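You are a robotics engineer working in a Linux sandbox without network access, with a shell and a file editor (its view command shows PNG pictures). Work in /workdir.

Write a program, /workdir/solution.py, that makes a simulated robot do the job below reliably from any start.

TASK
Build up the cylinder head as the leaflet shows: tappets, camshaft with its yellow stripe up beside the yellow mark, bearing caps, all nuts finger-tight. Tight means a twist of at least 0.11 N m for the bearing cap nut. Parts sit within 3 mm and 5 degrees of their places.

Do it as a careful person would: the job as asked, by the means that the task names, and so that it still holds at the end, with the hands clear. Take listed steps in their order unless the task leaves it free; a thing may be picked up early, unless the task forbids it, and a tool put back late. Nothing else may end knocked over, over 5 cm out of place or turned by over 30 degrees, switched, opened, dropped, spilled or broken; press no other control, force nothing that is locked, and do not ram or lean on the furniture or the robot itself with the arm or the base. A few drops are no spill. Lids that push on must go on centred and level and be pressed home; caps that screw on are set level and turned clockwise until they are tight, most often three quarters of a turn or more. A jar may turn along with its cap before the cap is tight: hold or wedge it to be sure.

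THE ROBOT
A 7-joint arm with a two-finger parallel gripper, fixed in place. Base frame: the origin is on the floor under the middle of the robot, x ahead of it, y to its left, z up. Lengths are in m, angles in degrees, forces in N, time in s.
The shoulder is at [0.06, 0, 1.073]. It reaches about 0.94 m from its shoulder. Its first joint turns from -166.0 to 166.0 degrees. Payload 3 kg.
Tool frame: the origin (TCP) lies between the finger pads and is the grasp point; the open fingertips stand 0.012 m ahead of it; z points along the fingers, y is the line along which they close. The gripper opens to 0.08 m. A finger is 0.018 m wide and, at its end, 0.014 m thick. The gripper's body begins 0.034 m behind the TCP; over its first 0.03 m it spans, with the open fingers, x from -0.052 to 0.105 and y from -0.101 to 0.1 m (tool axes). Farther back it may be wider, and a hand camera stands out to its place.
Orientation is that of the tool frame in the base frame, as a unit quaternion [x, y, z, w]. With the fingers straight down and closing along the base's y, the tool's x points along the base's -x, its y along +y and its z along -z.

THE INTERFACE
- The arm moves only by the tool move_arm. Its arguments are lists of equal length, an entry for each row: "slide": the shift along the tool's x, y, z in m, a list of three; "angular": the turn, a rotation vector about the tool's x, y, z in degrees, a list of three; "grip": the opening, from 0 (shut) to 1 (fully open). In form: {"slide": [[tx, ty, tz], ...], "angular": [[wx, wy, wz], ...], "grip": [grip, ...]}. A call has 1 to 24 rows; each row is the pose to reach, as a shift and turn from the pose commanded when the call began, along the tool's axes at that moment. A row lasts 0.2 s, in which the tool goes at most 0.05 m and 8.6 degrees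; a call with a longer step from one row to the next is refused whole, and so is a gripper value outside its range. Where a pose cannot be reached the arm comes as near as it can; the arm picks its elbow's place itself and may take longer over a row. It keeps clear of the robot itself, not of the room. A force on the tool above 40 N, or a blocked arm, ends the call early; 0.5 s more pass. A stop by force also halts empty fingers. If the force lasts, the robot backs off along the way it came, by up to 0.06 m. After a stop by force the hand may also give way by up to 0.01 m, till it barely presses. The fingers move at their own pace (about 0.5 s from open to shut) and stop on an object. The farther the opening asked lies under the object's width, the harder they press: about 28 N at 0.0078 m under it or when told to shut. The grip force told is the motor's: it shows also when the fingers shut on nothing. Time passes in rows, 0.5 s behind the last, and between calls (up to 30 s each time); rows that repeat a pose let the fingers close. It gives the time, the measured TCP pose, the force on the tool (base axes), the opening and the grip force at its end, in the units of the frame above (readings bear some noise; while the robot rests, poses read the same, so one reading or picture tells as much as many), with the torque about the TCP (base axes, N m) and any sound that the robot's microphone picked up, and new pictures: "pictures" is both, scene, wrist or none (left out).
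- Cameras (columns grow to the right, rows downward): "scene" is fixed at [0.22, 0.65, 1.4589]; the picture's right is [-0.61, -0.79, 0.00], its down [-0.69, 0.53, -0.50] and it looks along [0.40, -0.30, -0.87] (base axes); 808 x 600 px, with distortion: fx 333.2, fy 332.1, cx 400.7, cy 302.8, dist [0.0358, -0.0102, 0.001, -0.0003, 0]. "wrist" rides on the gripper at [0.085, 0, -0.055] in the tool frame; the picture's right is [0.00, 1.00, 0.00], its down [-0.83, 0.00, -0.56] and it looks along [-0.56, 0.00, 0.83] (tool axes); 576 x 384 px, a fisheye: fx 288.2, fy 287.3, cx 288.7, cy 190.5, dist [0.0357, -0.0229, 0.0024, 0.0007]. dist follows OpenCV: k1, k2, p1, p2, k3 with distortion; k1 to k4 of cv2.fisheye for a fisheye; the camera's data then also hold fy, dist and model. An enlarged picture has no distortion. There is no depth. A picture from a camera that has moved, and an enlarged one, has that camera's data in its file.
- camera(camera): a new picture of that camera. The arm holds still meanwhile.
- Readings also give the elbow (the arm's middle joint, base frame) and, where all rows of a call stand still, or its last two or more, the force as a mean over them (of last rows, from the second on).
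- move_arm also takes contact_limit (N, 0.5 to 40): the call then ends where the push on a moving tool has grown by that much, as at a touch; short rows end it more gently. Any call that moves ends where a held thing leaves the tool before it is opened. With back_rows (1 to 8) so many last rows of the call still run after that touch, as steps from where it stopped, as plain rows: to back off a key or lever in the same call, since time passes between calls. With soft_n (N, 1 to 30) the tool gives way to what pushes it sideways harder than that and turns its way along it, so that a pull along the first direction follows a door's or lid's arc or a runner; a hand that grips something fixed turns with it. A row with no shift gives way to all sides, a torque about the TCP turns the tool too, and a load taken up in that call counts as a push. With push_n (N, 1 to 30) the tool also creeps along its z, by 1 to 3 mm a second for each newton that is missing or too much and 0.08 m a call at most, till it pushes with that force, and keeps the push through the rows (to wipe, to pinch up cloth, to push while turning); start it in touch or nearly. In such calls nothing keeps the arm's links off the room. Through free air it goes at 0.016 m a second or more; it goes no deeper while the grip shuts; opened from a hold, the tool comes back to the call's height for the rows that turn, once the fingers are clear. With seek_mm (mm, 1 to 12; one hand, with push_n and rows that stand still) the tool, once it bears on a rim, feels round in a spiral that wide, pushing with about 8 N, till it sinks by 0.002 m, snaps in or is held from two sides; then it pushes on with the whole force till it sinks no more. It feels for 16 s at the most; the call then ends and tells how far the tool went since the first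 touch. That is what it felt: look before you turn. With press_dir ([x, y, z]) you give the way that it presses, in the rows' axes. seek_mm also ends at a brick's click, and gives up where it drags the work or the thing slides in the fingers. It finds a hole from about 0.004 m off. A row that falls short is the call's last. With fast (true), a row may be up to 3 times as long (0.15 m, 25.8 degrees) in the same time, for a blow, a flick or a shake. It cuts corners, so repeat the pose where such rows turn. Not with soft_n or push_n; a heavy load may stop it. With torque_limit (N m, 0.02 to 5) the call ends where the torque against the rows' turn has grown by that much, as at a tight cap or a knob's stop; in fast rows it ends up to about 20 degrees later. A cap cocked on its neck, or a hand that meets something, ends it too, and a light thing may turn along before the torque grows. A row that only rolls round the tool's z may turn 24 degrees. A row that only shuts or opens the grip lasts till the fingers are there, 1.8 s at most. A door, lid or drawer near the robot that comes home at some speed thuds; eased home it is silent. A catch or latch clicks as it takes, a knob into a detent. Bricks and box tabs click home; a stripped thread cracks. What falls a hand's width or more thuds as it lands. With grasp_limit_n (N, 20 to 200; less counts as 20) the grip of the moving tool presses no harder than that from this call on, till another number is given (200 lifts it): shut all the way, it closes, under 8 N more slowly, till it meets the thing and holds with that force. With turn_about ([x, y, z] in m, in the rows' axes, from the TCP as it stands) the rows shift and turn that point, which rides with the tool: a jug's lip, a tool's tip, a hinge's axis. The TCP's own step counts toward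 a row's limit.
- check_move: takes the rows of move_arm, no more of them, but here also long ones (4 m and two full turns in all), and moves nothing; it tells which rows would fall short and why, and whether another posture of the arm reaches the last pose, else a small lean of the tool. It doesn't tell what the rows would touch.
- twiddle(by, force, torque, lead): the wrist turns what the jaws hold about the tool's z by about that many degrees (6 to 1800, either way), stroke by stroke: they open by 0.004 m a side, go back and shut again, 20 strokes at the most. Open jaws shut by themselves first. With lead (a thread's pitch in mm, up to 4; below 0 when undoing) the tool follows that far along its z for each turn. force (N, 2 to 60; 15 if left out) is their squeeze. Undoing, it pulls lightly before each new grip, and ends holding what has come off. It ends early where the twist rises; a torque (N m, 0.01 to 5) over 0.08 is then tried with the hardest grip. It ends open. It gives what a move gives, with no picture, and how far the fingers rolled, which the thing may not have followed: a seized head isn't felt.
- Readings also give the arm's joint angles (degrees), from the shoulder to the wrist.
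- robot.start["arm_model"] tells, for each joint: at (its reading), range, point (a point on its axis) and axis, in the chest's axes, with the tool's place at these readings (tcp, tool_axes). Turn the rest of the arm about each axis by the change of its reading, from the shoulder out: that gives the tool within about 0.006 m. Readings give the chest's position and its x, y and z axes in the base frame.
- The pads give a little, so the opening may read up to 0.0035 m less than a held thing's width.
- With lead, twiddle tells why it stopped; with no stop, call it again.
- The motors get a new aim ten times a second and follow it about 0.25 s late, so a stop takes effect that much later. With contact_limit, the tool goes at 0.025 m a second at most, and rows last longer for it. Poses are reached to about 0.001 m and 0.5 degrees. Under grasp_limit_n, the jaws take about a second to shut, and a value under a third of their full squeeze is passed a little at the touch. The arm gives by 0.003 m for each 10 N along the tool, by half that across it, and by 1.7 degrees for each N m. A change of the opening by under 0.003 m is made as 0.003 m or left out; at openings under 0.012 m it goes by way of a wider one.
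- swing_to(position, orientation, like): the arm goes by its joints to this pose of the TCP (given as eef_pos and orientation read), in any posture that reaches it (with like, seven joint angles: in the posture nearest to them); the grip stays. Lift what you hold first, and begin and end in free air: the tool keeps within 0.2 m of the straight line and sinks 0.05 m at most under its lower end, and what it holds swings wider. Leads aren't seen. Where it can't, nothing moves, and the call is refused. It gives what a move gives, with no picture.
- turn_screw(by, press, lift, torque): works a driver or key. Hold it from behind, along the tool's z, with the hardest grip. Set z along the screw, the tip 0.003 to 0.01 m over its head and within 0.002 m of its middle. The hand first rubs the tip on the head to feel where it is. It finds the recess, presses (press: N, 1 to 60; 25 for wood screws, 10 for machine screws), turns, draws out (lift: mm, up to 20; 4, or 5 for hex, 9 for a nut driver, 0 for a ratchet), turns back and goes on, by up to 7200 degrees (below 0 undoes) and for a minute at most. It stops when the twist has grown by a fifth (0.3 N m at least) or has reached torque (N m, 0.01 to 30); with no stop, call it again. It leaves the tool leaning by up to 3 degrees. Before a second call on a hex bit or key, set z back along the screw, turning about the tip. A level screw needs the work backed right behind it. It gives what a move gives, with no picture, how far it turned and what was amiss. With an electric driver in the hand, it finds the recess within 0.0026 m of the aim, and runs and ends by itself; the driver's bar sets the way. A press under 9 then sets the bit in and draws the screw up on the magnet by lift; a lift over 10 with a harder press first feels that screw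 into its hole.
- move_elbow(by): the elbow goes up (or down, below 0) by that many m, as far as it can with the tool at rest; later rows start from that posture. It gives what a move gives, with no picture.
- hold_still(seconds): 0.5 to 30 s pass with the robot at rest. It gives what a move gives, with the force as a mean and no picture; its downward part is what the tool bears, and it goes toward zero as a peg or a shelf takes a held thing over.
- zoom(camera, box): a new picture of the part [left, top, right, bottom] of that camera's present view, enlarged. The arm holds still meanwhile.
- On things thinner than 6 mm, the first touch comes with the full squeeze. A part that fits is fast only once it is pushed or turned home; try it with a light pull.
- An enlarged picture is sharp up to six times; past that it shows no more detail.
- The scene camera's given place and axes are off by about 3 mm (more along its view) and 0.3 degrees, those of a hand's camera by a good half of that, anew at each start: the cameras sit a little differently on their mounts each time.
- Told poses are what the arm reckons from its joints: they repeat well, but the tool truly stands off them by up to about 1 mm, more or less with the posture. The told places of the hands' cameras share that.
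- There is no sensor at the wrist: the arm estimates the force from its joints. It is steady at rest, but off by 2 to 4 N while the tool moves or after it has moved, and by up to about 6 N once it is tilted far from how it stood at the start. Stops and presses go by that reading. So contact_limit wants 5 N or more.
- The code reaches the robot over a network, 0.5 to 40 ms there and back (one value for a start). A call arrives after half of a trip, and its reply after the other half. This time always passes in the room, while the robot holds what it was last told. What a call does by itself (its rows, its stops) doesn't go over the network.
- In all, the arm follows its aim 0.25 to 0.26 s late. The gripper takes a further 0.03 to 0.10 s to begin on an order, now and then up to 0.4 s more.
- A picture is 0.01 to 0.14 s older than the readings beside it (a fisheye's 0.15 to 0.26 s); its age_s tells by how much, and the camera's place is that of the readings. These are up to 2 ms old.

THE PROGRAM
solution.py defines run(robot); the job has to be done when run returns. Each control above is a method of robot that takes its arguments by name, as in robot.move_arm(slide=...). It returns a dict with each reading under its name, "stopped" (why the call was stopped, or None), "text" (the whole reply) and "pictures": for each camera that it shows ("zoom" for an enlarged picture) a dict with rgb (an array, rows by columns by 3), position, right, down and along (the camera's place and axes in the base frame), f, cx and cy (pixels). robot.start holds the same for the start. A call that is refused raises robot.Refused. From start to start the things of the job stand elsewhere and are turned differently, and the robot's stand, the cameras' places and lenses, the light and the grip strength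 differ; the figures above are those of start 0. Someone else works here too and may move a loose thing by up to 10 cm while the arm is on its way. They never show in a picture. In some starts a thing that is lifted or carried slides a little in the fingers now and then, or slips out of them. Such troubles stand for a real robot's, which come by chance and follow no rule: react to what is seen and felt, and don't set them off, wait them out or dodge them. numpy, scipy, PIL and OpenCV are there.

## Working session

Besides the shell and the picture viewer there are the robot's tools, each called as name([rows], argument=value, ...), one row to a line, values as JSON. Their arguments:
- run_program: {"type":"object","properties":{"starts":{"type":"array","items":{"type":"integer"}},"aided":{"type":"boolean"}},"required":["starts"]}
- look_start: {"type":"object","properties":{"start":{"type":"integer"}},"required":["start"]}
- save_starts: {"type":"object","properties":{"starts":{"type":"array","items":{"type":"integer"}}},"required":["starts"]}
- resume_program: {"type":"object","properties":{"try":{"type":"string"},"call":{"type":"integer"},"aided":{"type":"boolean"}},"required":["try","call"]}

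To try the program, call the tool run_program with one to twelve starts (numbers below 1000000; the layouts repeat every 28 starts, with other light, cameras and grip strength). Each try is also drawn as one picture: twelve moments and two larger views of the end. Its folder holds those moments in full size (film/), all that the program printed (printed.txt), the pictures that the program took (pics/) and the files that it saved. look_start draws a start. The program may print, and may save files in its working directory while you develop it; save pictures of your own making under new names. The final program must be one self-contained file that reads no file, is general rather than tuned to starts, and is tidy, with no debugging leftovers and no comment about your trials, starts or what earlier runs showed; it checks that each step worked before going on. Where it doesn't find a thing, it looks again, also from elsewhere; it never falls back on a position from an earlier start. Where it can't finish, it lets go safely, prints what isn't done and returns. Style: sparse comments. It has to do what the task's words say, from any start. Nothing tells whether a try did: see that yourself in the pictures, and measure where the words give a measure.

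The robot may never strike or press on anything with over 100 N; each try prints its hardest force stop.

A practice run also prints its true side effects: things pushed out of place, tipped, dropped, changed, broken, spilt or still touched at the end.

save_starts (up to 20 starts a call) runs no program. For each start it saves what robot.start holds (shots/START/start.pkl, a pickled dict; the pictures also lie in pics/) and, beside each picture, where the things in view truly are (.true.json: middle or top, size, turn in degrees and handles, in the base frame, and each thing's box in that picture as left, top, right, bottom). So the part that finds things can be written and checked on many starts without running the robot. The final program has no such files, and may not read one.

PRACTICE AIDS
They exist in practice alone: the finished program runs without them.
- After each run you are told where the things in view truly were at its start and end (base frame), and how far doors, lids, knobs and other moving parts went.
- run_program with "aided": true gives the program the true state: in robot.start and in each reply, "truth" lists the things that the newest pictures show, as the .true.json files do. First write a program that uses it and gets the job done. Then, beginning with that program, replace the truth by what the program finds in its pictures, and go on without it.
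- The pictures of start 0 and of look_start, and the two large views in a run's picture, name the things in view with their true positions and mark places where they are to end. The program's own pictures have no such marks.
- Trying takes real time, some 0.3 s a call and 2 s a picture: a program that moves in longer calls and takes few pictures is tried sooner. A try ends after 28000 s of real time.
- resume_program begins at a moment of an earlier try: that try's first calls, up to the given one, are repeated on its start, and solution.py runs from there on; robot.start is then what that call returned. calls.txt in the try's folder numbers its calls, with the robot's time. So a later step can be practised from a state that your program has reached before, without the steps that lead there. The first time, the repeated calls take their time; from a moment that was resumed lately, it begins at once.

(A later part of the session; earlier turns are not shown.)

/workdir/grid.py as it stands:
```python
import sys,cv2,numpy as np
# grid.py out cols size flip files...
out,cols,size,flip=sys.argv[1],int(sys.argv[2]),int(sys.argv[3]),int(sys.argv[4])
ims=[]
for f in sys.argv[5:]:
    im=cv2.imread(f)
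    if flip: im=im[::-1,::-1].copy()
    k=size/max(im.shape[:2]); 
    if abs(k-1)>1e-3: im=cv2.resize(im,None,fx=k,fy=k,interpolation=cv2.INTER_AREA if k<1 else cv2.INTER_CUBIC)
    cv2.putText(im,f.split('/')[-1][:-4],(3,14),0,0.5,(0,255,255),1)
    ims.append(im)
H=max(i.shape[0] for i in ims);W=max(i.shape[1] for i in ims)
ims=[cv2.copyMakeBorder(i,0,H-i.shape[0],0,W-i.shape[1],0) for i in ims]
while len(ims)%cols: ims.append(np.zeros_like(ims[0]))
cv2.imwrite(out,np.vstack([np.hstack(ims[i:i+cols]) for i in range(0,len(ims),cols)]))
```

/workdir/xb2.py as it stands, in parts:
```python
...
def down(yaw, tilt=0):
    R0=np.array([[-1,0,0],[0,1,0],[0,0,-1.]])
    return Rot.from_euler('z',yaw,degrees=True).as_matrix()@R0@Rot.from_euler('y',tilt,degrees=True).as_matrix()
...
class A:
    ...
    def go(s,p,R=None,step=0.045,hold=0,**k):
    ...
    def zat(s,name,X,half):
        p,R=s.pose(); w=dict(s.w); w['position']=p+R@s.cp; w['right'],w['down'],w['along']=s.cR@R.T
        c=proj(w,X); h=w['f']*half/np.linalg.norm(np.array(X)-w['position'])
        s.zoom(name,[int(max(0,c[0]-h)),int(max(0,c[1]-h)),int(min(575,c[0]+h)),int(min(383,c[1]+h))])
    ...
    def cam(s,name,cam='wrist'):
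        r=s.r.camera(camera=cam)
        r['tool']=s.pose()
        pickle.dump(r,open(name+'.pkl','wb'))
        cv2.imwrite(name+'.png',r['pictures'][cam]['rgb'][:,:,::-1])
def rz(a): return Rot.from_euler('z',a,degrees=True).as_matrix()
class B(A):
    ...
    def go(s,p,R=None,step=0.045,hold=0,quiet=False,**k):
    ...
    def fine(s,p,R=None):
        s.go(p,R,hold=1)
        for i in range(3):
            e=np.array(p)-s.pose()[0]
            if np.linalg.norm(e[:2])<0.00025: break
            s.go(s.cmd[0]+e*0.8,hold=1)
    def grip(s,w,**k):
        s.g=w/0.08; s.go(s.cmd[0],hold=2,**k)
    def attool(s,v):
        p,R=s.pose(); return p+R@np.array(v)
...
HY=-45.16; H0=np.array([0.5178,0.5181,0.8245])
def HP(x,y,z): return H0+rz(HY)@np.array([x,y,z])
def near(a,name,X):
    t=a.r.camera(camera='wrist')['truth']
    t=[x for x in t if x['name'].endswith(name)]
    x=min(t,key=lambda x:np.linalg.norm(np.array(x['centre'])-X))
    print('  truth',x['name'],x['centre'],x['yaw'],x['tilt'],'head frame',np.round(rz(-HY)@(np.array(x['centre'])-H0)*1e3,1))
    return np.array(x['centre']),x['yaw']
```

View /workdir/v/b.png

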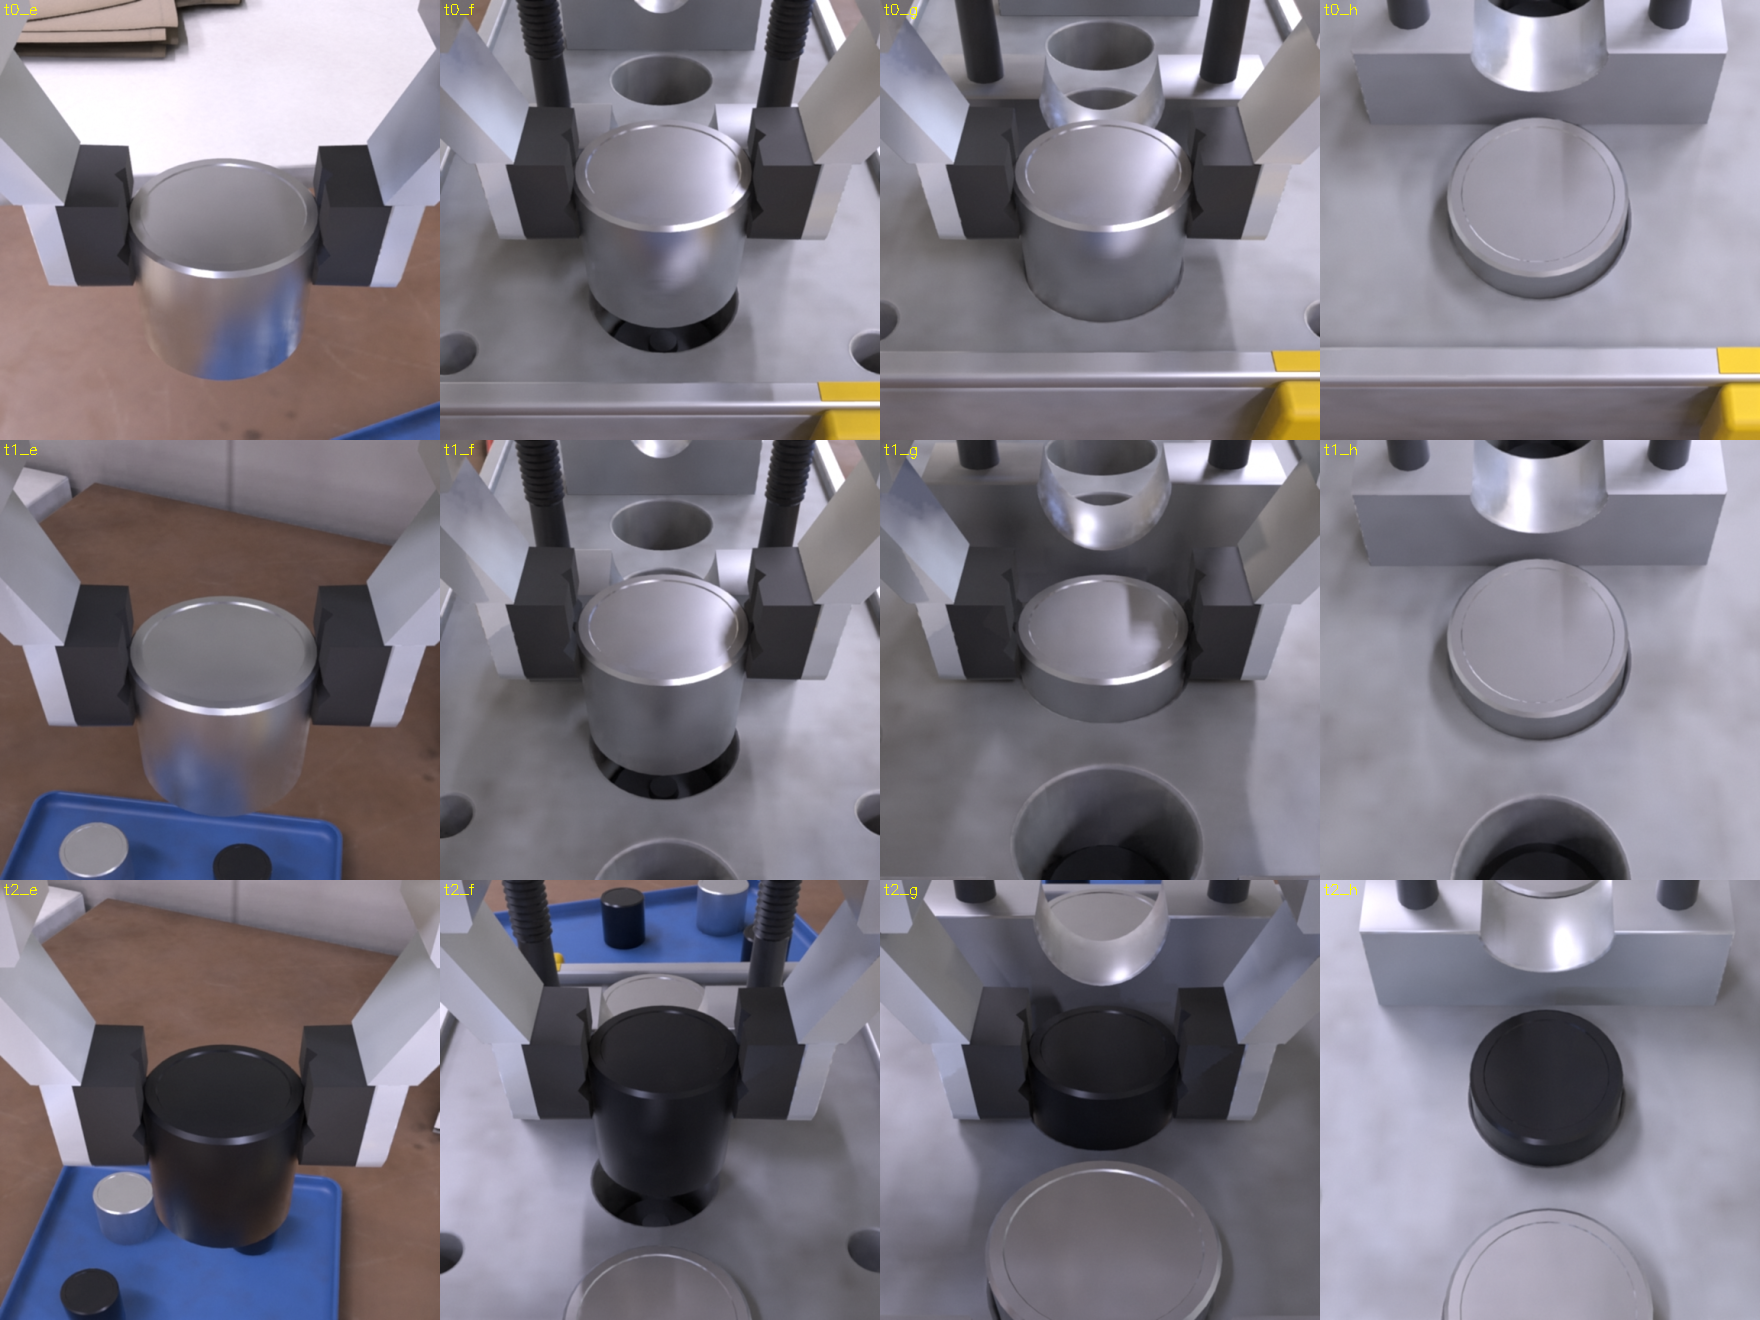

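```bash
cd /workdir; d=runs/008_start0; grep -A3 "stopped in" $d/printed.txt | cut -c1-900; cat $d/calls.txt | tail -3
```

```text
50.1 [0.4976, 0.5385, 0.854] [0.385, 0.923, 0.001, 0.0] F [-2.1, 0.9, 1.2] M [-0.11, 0.09, 0.18] w 0.0319 28.0 stopped in row 5: the force on the tool changed by as much as was asked; the commanded pose now lies on the row's line, as far along as the tool got ["stopped in row 5: the force on the tool changed by as much as was asked; the commanded pose now lies on the row's line, as far along as the tool got"]
53.4 [0.4966, 0.5395, 0.8384] [0.385, 0.923, 0.001, 0.0] F [-0.4, 1.0, 2.2] M [-0.21, -0.01, 0.22] w 0.0319 28.3 stopped in row 3: it sank and bears again, or is held from two sides; the commanded pose is now the measured one ['mean force: [-1.64, 1.36, 4.75]', 'the tool went since the first touch: [-0.0007, 0.0008, -0.0155]', 'stopped in row 3: it sank and bears again, or is held from two sides; the commanded pose is now the measured one']
t1_g [187, 162, 390, 365] 690.9 (576, 576, 3)
54.7 [0.4967, 0.5396, 0.8384] [0.385, 0.923, 0.001, 0.0] F [-0.4, 1.2, 2.2] M [-0.22, -0.02, 0.23] w 0.0449 0.1 None ['mean force: [-0.4, 1.15, 2.25]']
56.0 [0.4975, 0.5386, 0.9343] [0.385, 0.923, 0.001, 0.0] F [-0.9, 0.5, -0.2] M [-0.19, 0.06, 0.07] w 0.0449 0.1 None []
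--
74.1 [0.4692, 0.5696, 0.8505] [0.923, -0.386, 0.0, 0.001] F [-0.6, 0.4, 1.1] M [-0.16, 0.15, 0.07] w 0.0268 28.0 stopped in row 7: the force on the tool changed by as much as was asked; the commanded pose now lies on the row's line, as far along as the tool got ["stopped in row 7: the force on the tool changed by as much as was asked; the commanded pose now lies on the row's line, as far along as the tool got"]
77.2 [0.468, 0.5683, 0.8372] [0.924, -0.382, 0.001, -0.002] F [-0.2, 1.2, 0.6] M [-0.13, 0.09, 0.16] w 0.0268 27.9 stopped in row 3: it sank and bears again, or is held from two sides; the commanded pose is now the measured one ['mean force: [-0.92, -0.78, 5.21]', 'the tool went since the first touch: [-0.0012, -0.0012, -0.0135]', 'stopped in row 3: it sank and bears again, or is held from two sides; the commanded pose is now the measured one']
t2_g [187, 162, 390, 365] 690.9 (576, 576, 3)
78.6 [0.468, 0.5684, 0.8372] [0.924, -0.382, 0.001, -0.002] F [-0.3, 1.3, 1.1] M [-0.13, 0.09, 0.17] w 0.0449 0.1 None ['mean force: [-0.28, 1.2, 1.17]']
79.9 [0.468, 0.5688, 0.9343] [0.924, -0.382, 0.001, -0.002] F [-0.6, 0.6, 0.3] M [-0.02, 0.07, 0.02] w 0.0449 0.0 None []
99 102.0 s move_arm
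100 102.0 s camera
101 102.0 s zoom
```

```bash
cd /workdir; cp xb2.py solution.py; cat >> solution.py <<'E'
def run(robot):
    a=B(robot)
    C=np.array([0.39,0.424,0.769]); cy=-55
    G=C+rz(cy)@[0.016-0.029,0,0]; R=down(cy+180)
    a.g=0.06/0.08
    a.go(G+[0,0,.17],R); a.go(G+[0,0,.05],R,hold=1); a.cam('c_a')
    near(a,'camshaft',C)
    a.fine(G+[0,0,.0],R); a.grip(0)
    a.go(G+[0,0,.03],R,hold=3,step=0.01); a.cam('c_b'); near(a,'camshaft',C)
    a.go(G+[0,0,.17],R,hold=3,step=0.03); near(a,'camshaft',C)
    R=down(HY+180)
    a.go(HP(-.029,0,.11),R,hold=2,step=.03); near(a,'camshaft',C)
    a.fine(HP(-.029,0,.05),R); a.cam('c_c'); a.zat('c_d',HP(-.1,0,.04),.05); near(a,'camshaft',C)
    a.go(HP(-.029,0,.02),R,step=0.002,contact_limit=8); near(a,'camshaft',C)
    a.grip(0.045); a.zat('c_e',HP(-.1,0,.04),.05)
    a.go(HP(-.029,0,.13),R,hold=1); near(a,'camshaft',C); a.cam('c_f')
    # cap lengthwise
    P=np.array([0.747,0.356,0.754]); py=-31; R=down(py); a.g=1
    a.go(P+[0,0,.2],R); a.go(P+[0,0,.06],R,hold=1); P,py=near(a,'cap',P); R=down(py); a.cam('p_a')
    a.fine(P+[0,0,.012],R); a.grip(0)
    a.go(P+[0,0,.2],R,hold=1); a.zat('p_b',a.attool([0,0,.01]),.045)
    R=down(HY)
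    a.go(HP(0,0,.12),R); a.fine(HP(0,0,.082),R); a.zat('p_c',a.attool([0,0,.01]),.045); near(a,'cap',HP(0,0,0))
    a.go(HP(0,0,.042),R,step=0.002,contact_limit=6); near(a,'cap',HP(0,0,0)); a.zat('p_d',a.attool([0,0,.01]),.045)
    a.go(a.cmd[0],hold=2,push_n=8,seek_mm=3); near(a,'cap',HP(0,0,0))
    a.grip(0.08); a.go(HP(0,0,.13),R,hold=1); near(a,'cap',HP(0,0,0)); a.zat('p_e',HP(0,0,.04),.05)
    # nut
    N=np.array([0.677,0.247,0.749]); a.g=0.03/0.08
    a.go(N+[0,0,.2],down(36)); a.go(N+[0,0,.05],hold=1); N,ny=near(a,'nut',N); a.zat('n_a',N,.025)
E
```

```text
(no output)
```

resume_program(try="008_start0", call=101, aided=true)

```text
start 0: the program ran to its end; ended at 163 s after 63 calls; force stops 3, the hardest at 124 N; side effects: none; picture: runs/009_start0/film.png
truly, at the start (base frame, m): large silver tappet middle [0.213, 0.701, 0.757], turned -28.0 degrees; small black tappet middle [0.277, 0.666, 0.757], turned -28.0 degrees; large silver tappet middle [0.309, 0.726, 0.757], turned -28.0 degrees; small black tappet middle [0.246, 0.76, 0.757], turned -28.0 degrees; large silver tappet middle [0.278, 0.82, 0.757], turned -28.0 degrees; small black tappet middle [0.341, 0.786, 0.757], turned -28.0 degrees; camshaft middle [0.39, 0.424, 0.769], turned -55.0 degrees; bearing cap middle [0.747, 0.356, 0.754], turned -31.0 degrees; bearing cap middle [0.792, 0.327, 0.754], turned -36.0 degrees; bearing cap middle [0.838, 0.298, 0.754], turned -32.0 degrees; bearing cap nut middle [0.704, 0.289, 0.749], turned -33.0 degrees; bearing cap nut middle [0.677, 0.247, 0.749], turned -24.0 degrees; bearing cap nut middle [0.749, 0.26, 0.749], turned -16.0 degrees; bearing cap nut middle [0.722, 0.218, 0.749], turned -7.0 degrees; bearing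 cap nut middle [0.795, 0.231, 0.749], turned 1.0 degrees; bearing cap nut middle [0.767, 0.189, 0.749], turned 10.0 degrees
truly, at the end (base frame, m): large silver tappet middle [0.427, 0.609, 0.82], turned 156.0 degrees; small black tappet middle [0.467, 0.568, 0.82], turned 36.0 degrees; large silver tappet middle [0.497, 0.538, 0.82], turned -144.0 degrees; small black tappet middle [0.538, 0.497, 0.82], turned 35.0 degrees; large silver tappet middle [0.278, 0.82, 0.757], turned -28.0 degrees; small black tappet middle [0.341, 0.786, 0.757], turned -28.0 degrees; camshaft middle [0.399, 0.429, 0.769], turned -55.0 degrees; bearing cap middle [0.517, 0.517, 0.859], turned -45.0 degrees; bearing cap middle [0.792, 0.327, 0.754], turned -36.0 degrees; bearing cap middle [0.838, 0.298, 0.754], turned -32.0 degrees; bearing cap nut middle [0.704, 0.289, 0.749], turned -33.0 degrees; bearing cap nut middle [0.677, 0.247, 0.749], turned -24.0 degrees; bearing cap nut middle [0.749, 0.26, 0.749], turned -16.0 degrees; bearing cap nut middle [0.722, 0.218, 0.749], turned -7.0 degrees; bearing cap nut middle [0.795, 0.231, 0.749], turned 1.0 degrees; bearing cap nut middle [0.767, 0.189, 0.749], turned 10.0 degrees
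81, 0.5185, 0.9067] [0.382, 0.924, 0.002, 0.0] F [-1.2, 1.1, -1.4] M [-0.15, -0.01, 0.06] w 0.0669 27.7 None ['stops so far: 3, the hardest at 124 N']
145.3 [0.5181, 0.5186, 0.9068] [0.382, 0.924, 0.002, 0.0] F [-1.1, 1.1, -1.4] M [-0.15, -0.01, 0.07] w 0.0669 27.7 None ['stops so far: 3, the hardest at 124 N']
p_c [164, 160, 408, 383] 543.3 (576, 576, 3)
  truth bearing cap [0.518, 0.518, 0.895] -45.0 0 head frame [ 0.2  0.1 70.5]
150.0 [0.518, 0.5186, 0.8703] [0.382, 0.924, 0.002, 0.0] F [-1.0, 0.1, 0.9] M [-0.1, 0.05, 0.21] w 0.0669 28.4 stopped in row 20: the force on the tool changed by as much as was asked; the commanded pose now lies on the row's line, as far along as the tool got ['stops so far: 3, the hardest at 124 N', "stopped in row 20: the force on the tool changed by as much as was asked; the commanded pose now lies on the row's line, as far along as the tool got"]
  truth bearing cap [0.518, 0.518, 0.859] -45.0 0 head frame [ 0.2  0.1 34.5]
p_d [164, 160, 408, 383] 543.3 (576, 576, 3)
155.7 [0.5174, 0.5177, 0.8695] [0.383, 0.924, 0.003, 0.0] F [0.0, 2.3, -0.9] M [-0.2, 0.17, 0.08] w 0.0669 27.6 stopped in row 3: it sank and bears again, or is held from two sides; the commanded pose is now the measured one ['mean force: [-0.57, -0.2, 7.09]', 'the tool went since the first touch: [-0.0003, -0.0006, -0.0004]', 'stops so far: 3, the hardest at 124 N', 'stopped in row 3: it sank and bears again, or is held from two sides; the commanded pose is now the measured one']
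  truth bearing cap [0.517, 0.517, 0.859] -45.0 0 head frame [ 0.2 -1.3 34.5]
157.0 [0.5174, 0.5177, 0.8695] [0.383, 0.924, 0.003, 0.0] F [-0.5, 0.9, -0.8] M [-0.15, 0.14, 0.09] w 0.0799 0.0 None ['mean force: [-0.44, 1.12, -0.85]', 'stops so far: 3, the hardest at 124 N']
158.1 [0.5176, 0.5182, 0.9548] [0.384, 0.923, 0.001, 0.0] F [0.8, 0.7, 0.2] M [-0.23, 0.17, 0.1] w 0.0799 0.0 None ['stops so far: 3, the hardest at 124 N']
  truth bearing cap [0.517, 0.517, 0.859] -45.0 0 head frame [ 0.2 -1.3 34.5]
p_e [201, 85, 372, 256] 904.7 (576, 576, 3)
161.0 [0.6771, 0.2463, 0.9486] [-0.311, 0.951, 0.0, 0.0] F [-0.1, 1.7, -0.2] M [-0.38, 0.02, 0.16] w 0.0304 0.1 None ['stops so far: 3, the hardest at 124 N']
162.5 [0.6769, 0.247, 0.7994] [-0.311, 0.951, 0.0, 0.0] F [0.2, 0.6, 0.5] M [-0.14, 0.08, 0.15] w 0.0304 0.1 None ['stops so far: 3, the hardest at 124 N']
  truth bearing cap nut [0.677, 0.247, 0.749] -24.0 0 head frame [304.5 -78.3 -75.5]
n_a [233, 160, 340, 266] 1502.6 (576, 576, 3)
```

```bash
cd /workdir; d=runs/009_start0; head -24 $d/printed.txt | cut -c1-330; python3 grid.py v/b.png 3 576 1 $d/c_a.png $d/c_b.png $d/p_a.png $d/p_b.png $d/p_c.png $d/p_d.png
```

```text
103.6 [0.383, 0.434, 0.9395] [0.887, -0.462, 0.0, 0.001] F [1.8, 0.1, -0.4] M [-0.06, 0.31, 0.08] w 0.0598 0.0 None []
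104.9 [0.3828, 0.4346, 0.8189] [0.887, -0.462, -0.002, 0.001] F [-0.6, -0.4, 0.0] M [-0.07, -0.01, 0.13] w 0.0598 0.1 None []
  truth camshaft [0.39, 0.424, 0.769] -55.0 0 head frame [ -23.4 -157.   -55.5]
105.9 [0.382, 0.4327, 0.7982] [0.886, -0.464, 0.004, -0.021] F [-2.0, -1.8, 1.9] M [0.07, 0.14, 0.08] w 0.0598 0.0 stopped in row 3: the force on the tool passed its limit at 124 N (the readings are from after the stop); the commanded pose is now the measured one ['stops so far: 1, the hardest at 124 N', 'stopped in row 3: the f
106.7 [0.3841, 0.4363, 0.7927] [0.887, -0.462, 0.001, -0.01] F [-1.7, -0.2, 2.2] M [0.0, -0.18, 0.04] w 0.0598 0.0 stopped in row 2: the force on the tool passed its limit at 71 N (the readings are from after the stop); the commanded pose is now the measured one ['stops so far: 2, the hardest at 124 N', 'stopped in row 2: the fo
107.6 [0.3861, 0.4385, 0.7872] [0.885, -0.463, 0.011, -0.043] F [-0.3, -0.2, 24.9] M [1.22, -1.4, 0.03] w 0.0598 0.1 None ['stops so far: 2, the hardest at 124 N']
108.5 [0.3876, 0.4393, 0.7839] [0.884, -0.463, 0.017, -0.066] F [-0.1, 0.1, -0.7] M [-0.14, 0.06, 0.05] w 0.0598 0.1 stopped in row 2: the force on the tool passed its limit at 49 N (the readings are from after the stop); the commanded pose is now the measured one ['stops so far: 3, the hardest at 124 N', 'stopped in row 2: the 
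110.0 [0.3867, 0.4427, 0.7976] [0.884, -0.462, 0.017, -0.06] F [-6.4, -1.4, 27.9] M [-0.32, -0.01, 0.05] w 0.0136 28.4 None ['mean force: [-5.05, -1.79, 20.0]', 'stops so far: 3, the hardest at 124 N']
111.4 [0.3836, 0.4376, 0.8027] [0.887, -0.461, -0.003, 0.009] F [0.0, 0.9, -0.5] M [-0.03, -0.06, 0.09] w 0.0 22.2 stopped in row 3: the held thing left the tool; the commanded pose is now the measured one ['stops so far: 3, the hardest at 124 N', 'stopped in row 3: the held thing left the tool; the commanded pose is now the mea
  truth camshaft [0.399, 0.429, 0.769] -55.0 15 head frame [ -20.6 -147.1  -55.5]
113.6 [0.3818, 0.4339, 0.9386] [0.887, -0.462, -0.001, -0.002] F [-0.3, 1.0, -0.2] M [-0.2, 0.12, 0.04] w 0.0 22.0 None ['mean force: [-0.4, 0.83, -0.06]', 'stops so far: 3, the hardest at 124 N']
  truth camshaft [0.399, 0.429, 0.769] -55.0 15 head frame [ -20.6 -147.1  -55.5]
115.7 [0.4964, 0.5388, 0.9346] [0.923, -0.384, 0.0, 0.0] F [-0.3, -0.3, 0.2] M [-0.08, 0.0, -0.04] w 0.0 21.7 None ['mean force: [-0.23, -0.07, 0.24]', 'stops so far: 3, the hardest at 124 N']
  truth camshaft [0.399, 0.429, 0.769] -55.0 15 head frame [ -20.6 -147.1  -55.5]
116.8 [0.4966, 0.5389, 0.8751] [0.923, -0.384, 0.0, 0.0] F [-0.2, 1.4, 0.6] M [-0.18, 0.02, 0.05] w 0.0 22.1 None ['stops so far: 3, the hardest at 124 N']
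117.7 [0.4976, 0.5384, 0.874] [0.923, -0.384, 0.0, 0.0] F [-0.4, 1.7, 0.6] M [-0.22, 0.02, 0.08] w 0.0 21.9 None ['stops so far: 3, the hardest at 124 N']
118.7 [0.4968, 0.5387, 0.8752] [0.923, -0.384, 0.0, 0.0] F [0.0, 1.7, 0.8] M [-0.22, 0.05, 0.02] w 0.0 21.7 None ['stops so far: 3, the hardest at 124 N']
119.6 [0.4977, 0.5385, 0.8741] [0.923, -0.384, 0.0, 0.0] F [0.0, 1.5, 1.2] M [-0.21, 0.07, 0.01] w 0.0 22.4 None ['stops so far: 3, the hardest at 124 N']
c_d [201, 273, 372, 383] 805.8 (576, 576, 3)
  truth camshaft [0.399, 0.429, 0.769] -55.0 15 head frame [ -20.6 -147.1  -55.5]
123.2 [0.497, 0.5389, 0.8461] [0.923, -0.384, 0.0, -0.001] F [0.4, -0.4, 3.4] M [-0.06, 0.17, 0.03] w 0.0 21.4 None ['stops so far: 3, the hardest at 124 N']
  truth camshaft [0.399, 0.429, 0.769] -55.0 15 head frame [ -20.6 -147.1  -55.5]
124.5 [0.497, 0.5389, 0.8448] [0.923, -0.384, 0.0, -0.001] F [0.1, 0.0, 0.3] M [-0.09, 0.11, 0.04] w 0.0451 0.0 None ['mean force: [0.2, -0.12, 0.82]', 'stops so far: 3, the hardest at 124 N']
c_e [195, 318, 377, 383] 753.1 (576, 576, 3)
```

View /workdir/v/b.png

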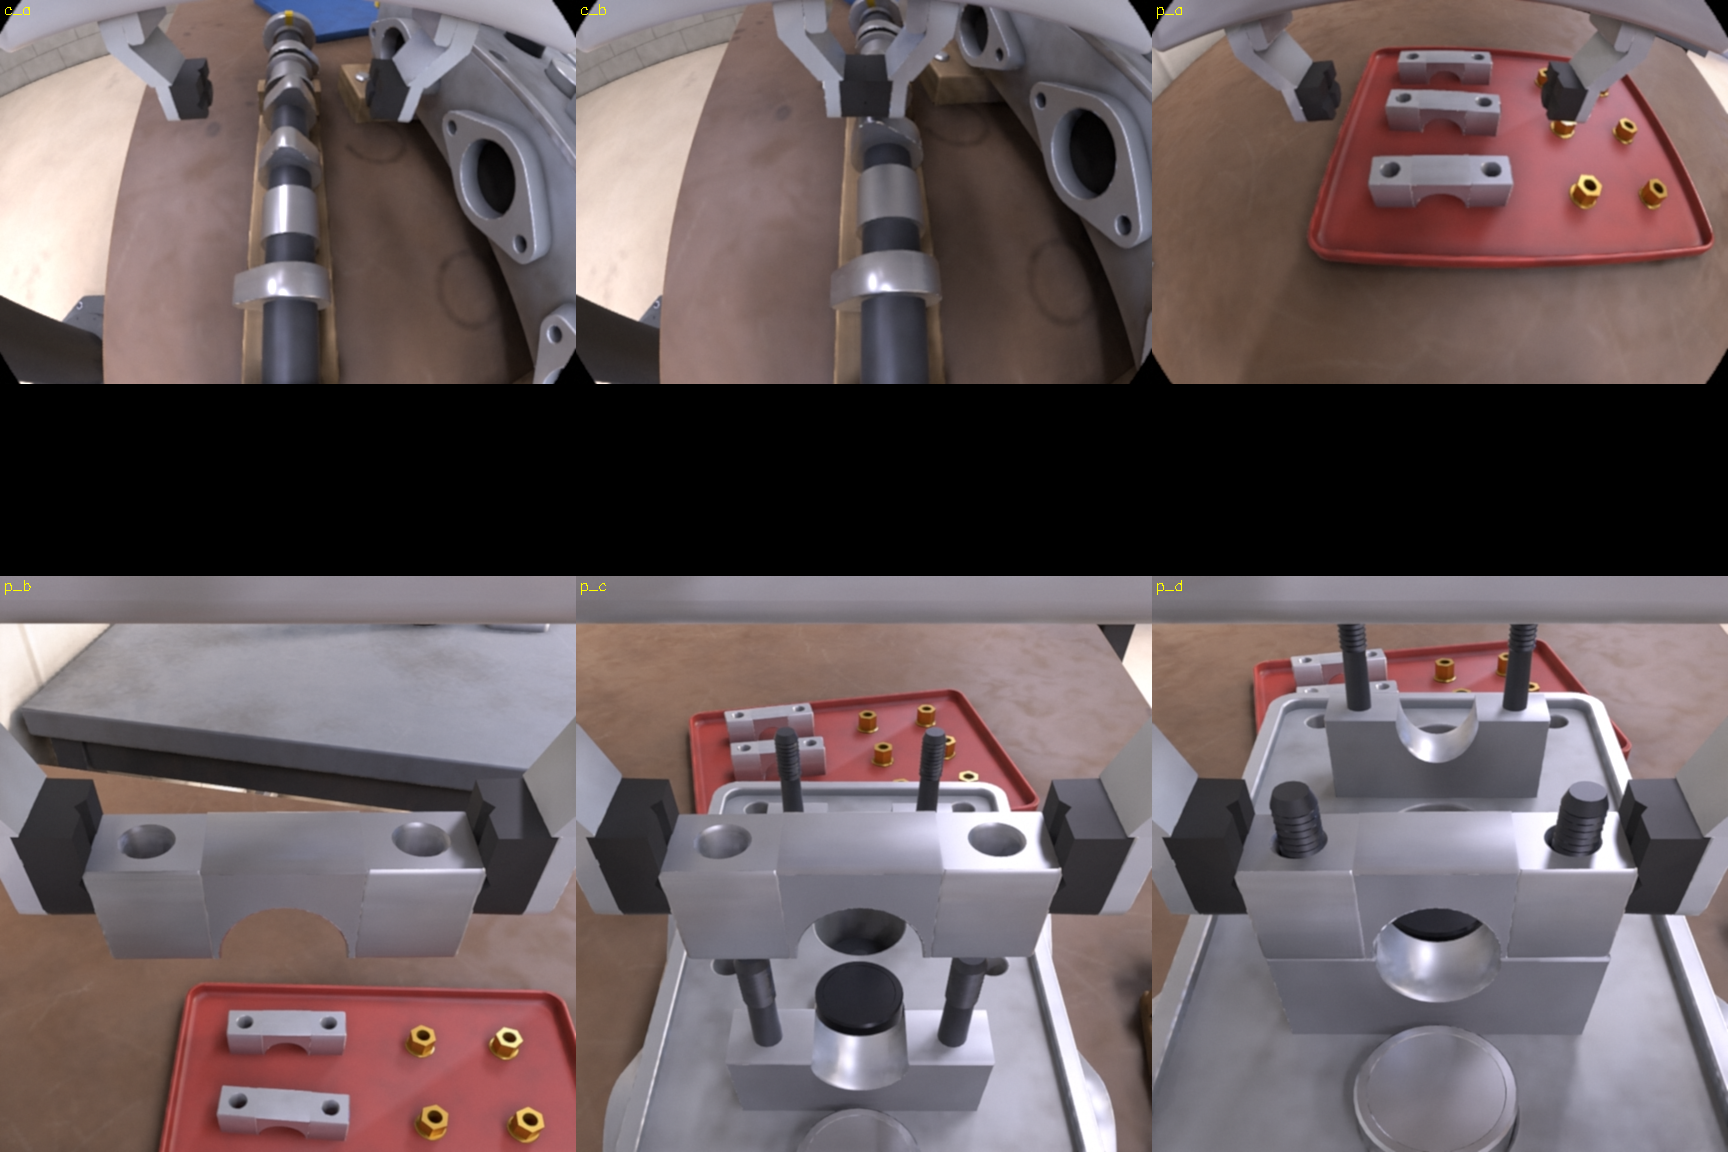

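```bash
cd /workdir; cp xb2.py solution.py; cat >> solution.py <<'E'
def rx(a): return Rot.from_euler('x',a,degrees=True).as_matrix()
def cap(a,k,P,x,hy):
    py=-31; R=down(py); a.g=1; P=np.array(P)
    a.go(P+[0,0,.2],R); a.go(P+[0,0,.06],R,hold=1); P,py=near(a,'cap',P); R=down(py)
    a.go(P+[0,0,.012],R,contact_limit=10); a.grip(0)
    a.go(P+[0,0,.2],R,hold=1)
    R=down(HY+hy)
    a.go(HP(x,0,.12),R); a.go(HP(x,0,.082),R,hold=1); near(a,'cap',HP(x,0,0))
    a.go(HP(x,0,.042),R,step=0.004,contact_limit=6); near(a,'cap',HP(x,0,0))
    a.grip(0.08); a.go(HP(x,0,.13),R,hold=1); near(a,'cap',HP(x,0,0))
def run(robot):
    a=B(robot)
    C=np.array([0.39,0.424,0.769]); cy=-55; ph=24
    G=C+rz(cy)@[0.016-0.029,0,0]; R=rz(cy)@rx(ph)@down(180)
    a.g=0.05/0.08
    a.go(G+[0,0,.17],R); a.go(G-R[:,2]*.05,R,hold=1); a.cam('c_a')
    near(a,'camshaft',C)
    a.go(G,R,contact_limit=10); a.go(G,R,hold=3); a.grip(0); near(a,'camshaft',C)
    a.go(G+[0,0,.03],R,hold=3,step=0.01); a.cam('c_b'); near(a,'camshaft',C)
    a.go(G+[0,0,.17],R,hold=3,step=0.03); near(a,'camshaft',C); a.cam('c_b2')
    R=rz(HY)@rx(ph)@down(180)
    a.go(HP(-.029,0,.11),R,hold=2,step=.03); near(a,'camshaft',C)
    a.go(HP(-.029,0,.06),R,hold=2); a.cam('c_c'); a.zat('c_d',HP(0.02,0,.05),.05); near(a,'camshaft',C)
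    a.go(HP(-.029,0,.018),R,step=0.003,contact_limit=8); near(a,'camshaft',C)
    a.grip(0.045); a.cam('c_e')
    a.go(HP(-.029,0,.13),R,hold=1,contact_limit=10); near(a,'camshaft',C); a.cam('c_f')
    cap(a,0,[0.747,0.356,0.754],0,0)
    N=np.array([0.677,0.247,0.749]); a.g=0.03/0.08
    a.go(N+[0,0,.2],down(36)); a.go(N+[0,0,.05],hold=1); N,ny=near(a,'nut',N); a.zat('n_a',N,.025)
E
```

```text
(no output)
```

resume_program(try="008_start0", call=101, aided=true)

```text
start 0: the program ran to its end; ended at 151 s after 47 calls; force stops 0; side effects: none; picture: runs/010_start0/film.png
truly, at the start (base frame, m): large silver tappet middle [0.213, 0.701, 0.757], turned -28.0 degrees; small black tappet middle [0.277, 0.666, 0.757], turned -28.0 degrees; large silver tappet middle [0.309, 0.726, 0.757], turned -28.0 degrees; small black tappet middle [0.246, 0.76, 0.757], turned -28.0 degrees; large silver tappet middle [0.278, 0.82, 0.757], turned -28.0 degrees; small black tappet middle [0.341, 0.786, 0.757], turned -28.0 degrees; camshaft middle [0.39, 0.424, 0.769], turned -55.0 degrees; bearing cap middle [0.747, 0.356, 0.754], turned -31.0 degrees; bearing cap middle [0.792, 0.327, 0.754], turned -36.0 degrees; bearing cap middle [0.838, 0.298, 0.754], turned -32.0 degrees; bearing cap nut middle [0.704, 0.289, 0.749], turned -33.0 degrees; bearing cap nut middle [0.677, 0.247, 0.749], turned -24.0 degrees; bearing cap nut middle [0.749, 0.26, 0.749], turned -16.0 degrees; bearing cap nut middle [0.722, 0.218, 0.749], turned -7.0 degrees; bearing cap nut middle [0.795, 0.231, 0.749], turned 1.0 degrees; bearing cap nut middle [0.767, 0.189, 0.749], turned 10.0 degrees
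truly, at the end (base frame, m): large silver tappet middle [0.427, 0.609, 0.82], turned 156.0 degrees; large silver tappet middle [0.497, 0.538, 0.82], turned -144.0 degrees; large silver tappet middle [0.278, 0.82, 0.757], turned -28.0 degrees; small black tappet middle [0.341, 0.786, 0.757], turned -28.0 degrees; camshaft middle [0.507, 0.528, 0.848], turned -45.0 degrees; bearing cap middle [0.517, 0.518, 0.859], turned -45.0 degrees; bearing cap middle [0.792, 0.327, 0.754], turned -36.0 degrees; bearing cap middle [0.838, 0.298, 0.754], turned -32.0 degrees; bearing cap nut middle [0.704, 0.289, 0.749], turned -33.0 degrees; bearing cap nut middle [0.677, 0.247, 0.749], turned -24.0 degrees; bearing cap nut middle [0.749, 0.26, 0.749], turned -16.0 degrees; bearing cap nut middle [0.722, 0.218, 0.749], turned -7.0 degrees; bearing cap nut middle [0.795, 0.231, 0.749], turned 1.0 degrees; bearing cap nut middle [0.767, 0.189, 0.749], turned 10.0 degrees; bearing cap tray middle [0.763, 0.282, 0.746], turned -33.0 degrees; camshaft rest middle [0.399, 0.412, 0.754], turned -55.0 degrees
 force: [-0.33, -0.65, 0.55]']
127.1 [0.4973, 0.5396, 0.9541] [0.903, -0.374, 0.081, -0.194] F [-0.4, -0.7, -0.2] M [0.07, 0.05, 0.1] w 0.0447 0.0 None []
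  truth camshaft [0.507, 0.529, 0.848] -45.0 5 head frame [-15.3   0.   23.5]
133.1 [0.7474, 0.3573, 0.9532] [0.267, 0.964, 0.001, 0.0] F [0.1, 0.8, 0.2] M [-0.2, 0.06, 0.05] w 0.0796 0.0 None []
134.6 [0.7474, 0.3577, 0.8134] [0.266, 0.964, 0.001, 0.0] F [0.9, 0.0, 0.0] M [-0.15, 0.02, 0.19] w 0.0796 0.0 None []
  truth bearing cap [0.747, 0.356, 0.754] -31.0 0 head frame [276.6  48.2 -70.5]
137.1 [0.7478, 0.3577, 0.766] [0.266, 0.964, 0.001, 0.0] F [-0.2, 0.3, 1.4] M [-0.22, 0.08, 0.12] w 0.0796 0.0 None []
138.4 [0.7478, 0.3578, 0.766] [0.266, 0.964, 0.001, 0.001] F [-0.2, 0.3, 1.5] M [-0.23, 0.07, 0.12] w 0.0669 28.6 None ['mean force: [-0.19, 0.33, 1.44]']
140.1 [0.7474, 0.3577, 0.9541] [0.266, 0.964, 0.001, 0.0] F [0.5, 0.5, -1.0] M [-0.15, 0.14, 0.06] w 0.0669 27.7 None []
142.0 [0.5173, 0.5188, 0.9442] [0.382, 0.924, 0.001, 0.0] F [-0.3, 0.4, -0.2] M [-0.05, 0.02, 0.07] w 0.0669 28.1 None []
142.9 [0.5181, 0.5192, 0.9063] [0.381, 0.925, 0.001, -0.001] F [0.0, 0.1, -1.3] M [-0.02, 0.12, 0.05] w 0.0669 28.0 None []
  truth bearing cap [0.518, 0.518, 0.895] -45.0 0 head frame [ 0.2  0.1 70.5]
144.3 [0.5176, 0.5191, 0.8969] [0.381, 0.925, 0.001, -0.001] F [0.0, 0.6, -1.5] M [-0.19, 0.18, 0.07] w 0.0669 27.9 stopped in row 4: the force on the tool changed by as much as was asked; the commanded pose now lies on the row's line, as far along as the tool got ["stopped in row 4: the force on the tool changed by as much as was asked; the commanded pose now lies on the row's line, as far along as the tool got"]
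  truth bearing cap [0.518, 0.518, 0.885] -45.0 0 head frame [ 0.2  0.1 60.5]
145.8 [0.5176, 0.5191, 0.8969] [0.381, 0.925, 0.001, -0.001] F [0.0, 0.6, -1.0] M [-0.19, 0.18, 0.07] w 0.0799 0.1 None ['mean force: [0.02, 0.6, -1.18]']
146.9 [0.518, 0.518, 0.9548] [0.385, 0.923, 0.001, -0.001] F [-0.6, 0.6, 0.3] M [-0.2, -0.01, -0.03] w 0.0799 0.1 None []
  truth bearing cap [0.517, 0.518, 0.859] -45.0 0 head frame [-0.5 -0.6 34.5]
149.6 [0.6765, 0.247, 0.9491] [-0.309, 0.951, 0.002, 0.002] F [-0.4, 1.0, 0.7] M [-0.17, -0.02, 0.14] w 0.0297 0.0 None []
151.2 [0.6761, 0.2467, 0.7994] [-0.307, 0.952, 0.001, 0.002] F [-1.2, -1.0, 0.5] M [-0.01, -0.02, 0.13] w 0.0297 0.0 None []
  truth bearing cap nut [0.677, 0.247, 0.749] -24.0 0 head frame [304.5 -78.3 -75.5]
n_a [234, 161, 340, 267] 1516.7 (576, 576, 3)
```

```bash
cd /workdir; d=$(ls -d runs/* | tail -1); cat $d/printed.txt | cut -c1-210; python3 grid.py v/b.png 4 480 1 $d/c_*.png $d/n_a.png; tail -2 $d/calls.txt
```

```text
103.7 [0.3825, 0.4348, 0.9398] [0.867, -0.452, 0.097, -0.184] F [1.8, 0.0, 0.7] M [-0.05, 0.21, 0.15] w 0.0499 0.1 None []
105.0 [0.3664, 0.423, 0.8152] [0.868, -0.452, 0.096, -0.183] F [0.1, -0.3, -0.5] M [-0.13, 0.03, 0.2] w 0.0499 0.0 None []
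  truth camshaft [0.39, 0.424, 0.769] -55.0 0 head frame [ -23.4 -157.   -55.5]
107.6 [0.3824, 0.4346, 0.7702] [0.868, -0.452, 0.096, -0.182] F [-1.2, -2.2, 4.1] M [-0.21, 0.24, 0.28] w 0.0499 0.0 None []
108.9 [0.3824, 0.4347, 0.7701] [0.868, -0.453, 0.095, -0.181] F [-1.1, -2.0, 4.1] M [-0.2, 0.24, 0.27] w 0.0499 0.2 None ['mean force: [-1.15, -2.03, 4.14]']
110.2 [0.3827, 0.4351, 0.7708] [0.867, -0.453, 0.095, -0.184] F [-0.7, -0.4, 2.7] M [-0.17, 0.03, 0.22] w 0.0297 28.4 None ['mean force: [-0.79, -0.75, 3.31]']
  truth camshaft [0.39, 0.425, 0.769] -55.0 0 head frame [ -24.1 -156.3  -55.5]
112.1 [0.3831, 0.4347, 0.7992] [0.867, -0.453, 0.094, -0.184] F [-0.6, -0.1, -7.7] M [0.0, -0.04, 0.02] w 0.0297 28.2 None ['mean force: [-0.53, -0.15, -7.56]']
  truth camshaft [0.39, 0.425, 0.798] -55.0 0 head frame [ -24.1 -156.3  -26.5]
114.3 [0.3829, 0.4348, 0.9389] [0.867, -0.453, 0.095, -0.184] F [-0.5, 0.3, -6.8] M [-0.14, -0.01, 0.14] w 0.0297 27.6 None ['mean force: [-0.34, 0.12, -6.62]']
  truth camshaft [0.39, 0.425, 0.937] -55.0 0 head frame [ -24.1 -156.3  112.5]
116.4 [0.4982, 0.5387, 0.9346] [0.903, -0.378, 0.08, -0.191] F [-0.1, -0.9, -6.4] M [-0.07, 0.09, 0.18] w 0.0297 27.9 None ['mean force: [0.42, -0.22, -6.38]']
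  truth camshaft [0.507, 0.53, 0.931] -45.0 2 head frame [-16.1   0.7 106.5]
117.8 [0.4983, 0.5389, 0.8843] [0.903, -0.378, 0.08, -0.191] F [0.2, 0.7, -6.5] M [-0.2, 0.17, 0.17] w 0.0297 28.1 None ['mean force: [0.02, 0.55, -6.7]']
c_d [108, 0, 500, 364] 295.0 (576, 576, 3)
  truth camshaft [0.507, 0.53, 0.881] -45.0 2 head frame [-16.1   0.7  56.5]
121.0 [0.4976, 0.5376, 0.8541] [0.903, -0.378, 0.08, -0.19] F [-1.3, -2.2, -3.9] M [-0.21, 0.1, 0.2] w 0.0297 27.8 stopped in row 13: the force on the tool changed by as much as was asked; the commanded pose no
  truth camshaft [0.507, 0.529, 0.851] -45.0 2 head frame [-15.3   0.   26.5]
122.3 [0.4982, 0.5384, 0.8549] [0.903, -0.378, 0.08, -0.19] F [0.0, 0.0, 1.9] M [-0.18, 0.14, 0.12] w 0.0447 0.2 None ['mean force: [-0.33, -0.65, 0.55]']
127.1 [0.4973, 0.5396, 0.9541] [0.903, -0.374, 0.081, -0.194] F [-0.4, -0.7, -0.2] M [0.07, 0.05, 0.1] w 0.0447 0.0 None []
  truth camshaft [0.507, 0.529, 0.848] -45.0 5 head frame [-15.3   0.   23.5]
133.1 [0.7474, 0.3573, 0.9532] [0.267, 0.964, 0.001, 0.0] F [0.1, 0.8, 0.2] M [-0.2, 0.06, 0.05] w 0.0796 0.0 None []
134.6 [0.7474, 0.3577, 0.8134] [0.266, 0.964, 0.001, 0.0] F [0.9, 0.0, 0.0] M [-0.15, 0.02, 0.19] w 0.0796 0.0 None []
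  truth bearing cap [0.747, 0.356, 0.754] -31.0 0 head frame [276.6  48.2 -70.5]
137.1 [0.7478, 0.3577, 0.766] [0.266, 0.964, 0.001, 0.0] F [-0.2, 0.3, 1.4] M [-0.22, 0.08, 0.12] w 0.0796 0.0 None []
138.4 [0.7478, 0.3578, 0.766] [0.266, 0.964, 0.001, 0.001] F [-0.2, 0.3, 1.5] M [-0.23, 0.07, 0.12] w 0.0669 28.6 None ['mean force: [-0.19, 0.33, 1.44]']
140.1 [0.7474, 0.3577, 0.9541] [0.266, 0.964, 0.001, 0.0] F [0.5, 0.5, -1.0] M [-0.15, 0.14, 0.06] w 0.0669 27.7 None []
142.0 [0.5173, 0.5188, 0.9442] [0.382, 0.924, 0.001, 0.0] F [-0.3, 0.4, -0.2] M [-0.05, 0.02, 0.07] w 0.0669 28.1 None []
142.9 [0.5181, 0.5192, 0.9063] [0.381, 0.925, 0.001, -0.001] F [0.0, 0.1, -1.3] M [-0.02, 0.12, 0.05] w 0.0669 28.0 None []
  truth bearing cap [0.518, 0.518, 0.895] -45.0 0 head frame [ 0.2  0.1 70.5]
144.3 [0.5176, 0.5191, 0.8969] [0.381, 0.925, 0.001, -0.001] F [0.0, 0.6, -1.5] M [-0.19, 0.18, 0.07] w 0.0669 27.9 stopped in row 4: the force on the tool changed by as much as was asked; the commanded pose no
  truth bearing cap [0.518, 0.518, 0.885] -45.0 0 head frame [ 0.2  0.1 60.5]
145.8 [0.5176, 0.5191, 0.8969] [0.381, 0.925, 0.001, -0.001] F [0.0, 0.6, -1.0] M [-0.19, 0.18, 0.07] w 0.0799 0.1 None ['mean force: [0.02, 0.6, -1.18]']
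146.9 [0.518, 0.518, 0.9548] [0.385, 0.923, 0.001, -0.001] F [-0.6, 0.6, 0.3] M [-0.2, -0.01, -0.03] w 0.0799 0.1 None []
  truth bearing cap [0.517, 0.518, 0.859] -45.0 0 head frame [-0.5 -0.6 34.5]
149.6 [0.6765, 0.247, 0.9491] [-0.309, 0.951, 0.002, 0.002] F [-0.4, 1.0, 0.7] M [-0.17, -0.02, 0.14] w 0.0297 0.0 None []
151.2 [0.6761, 0.2467, 0.7994] [-0.307, 0.952, 0.001, 0.002] F [-1.2, -1.0, 0.5] M [-0.01, -0.02, 0.13] w 0.0297 0.0 None []
  truth bearing cap nut [0.677, 0.247, 0.749] -24.0 0 head frame [304.5 -78.3 -75.5]
n_a [234, 161, 340, 267] 1516.7 (576, 576, 3)
147 151.2 s camera
148 151.2 s zoom
```

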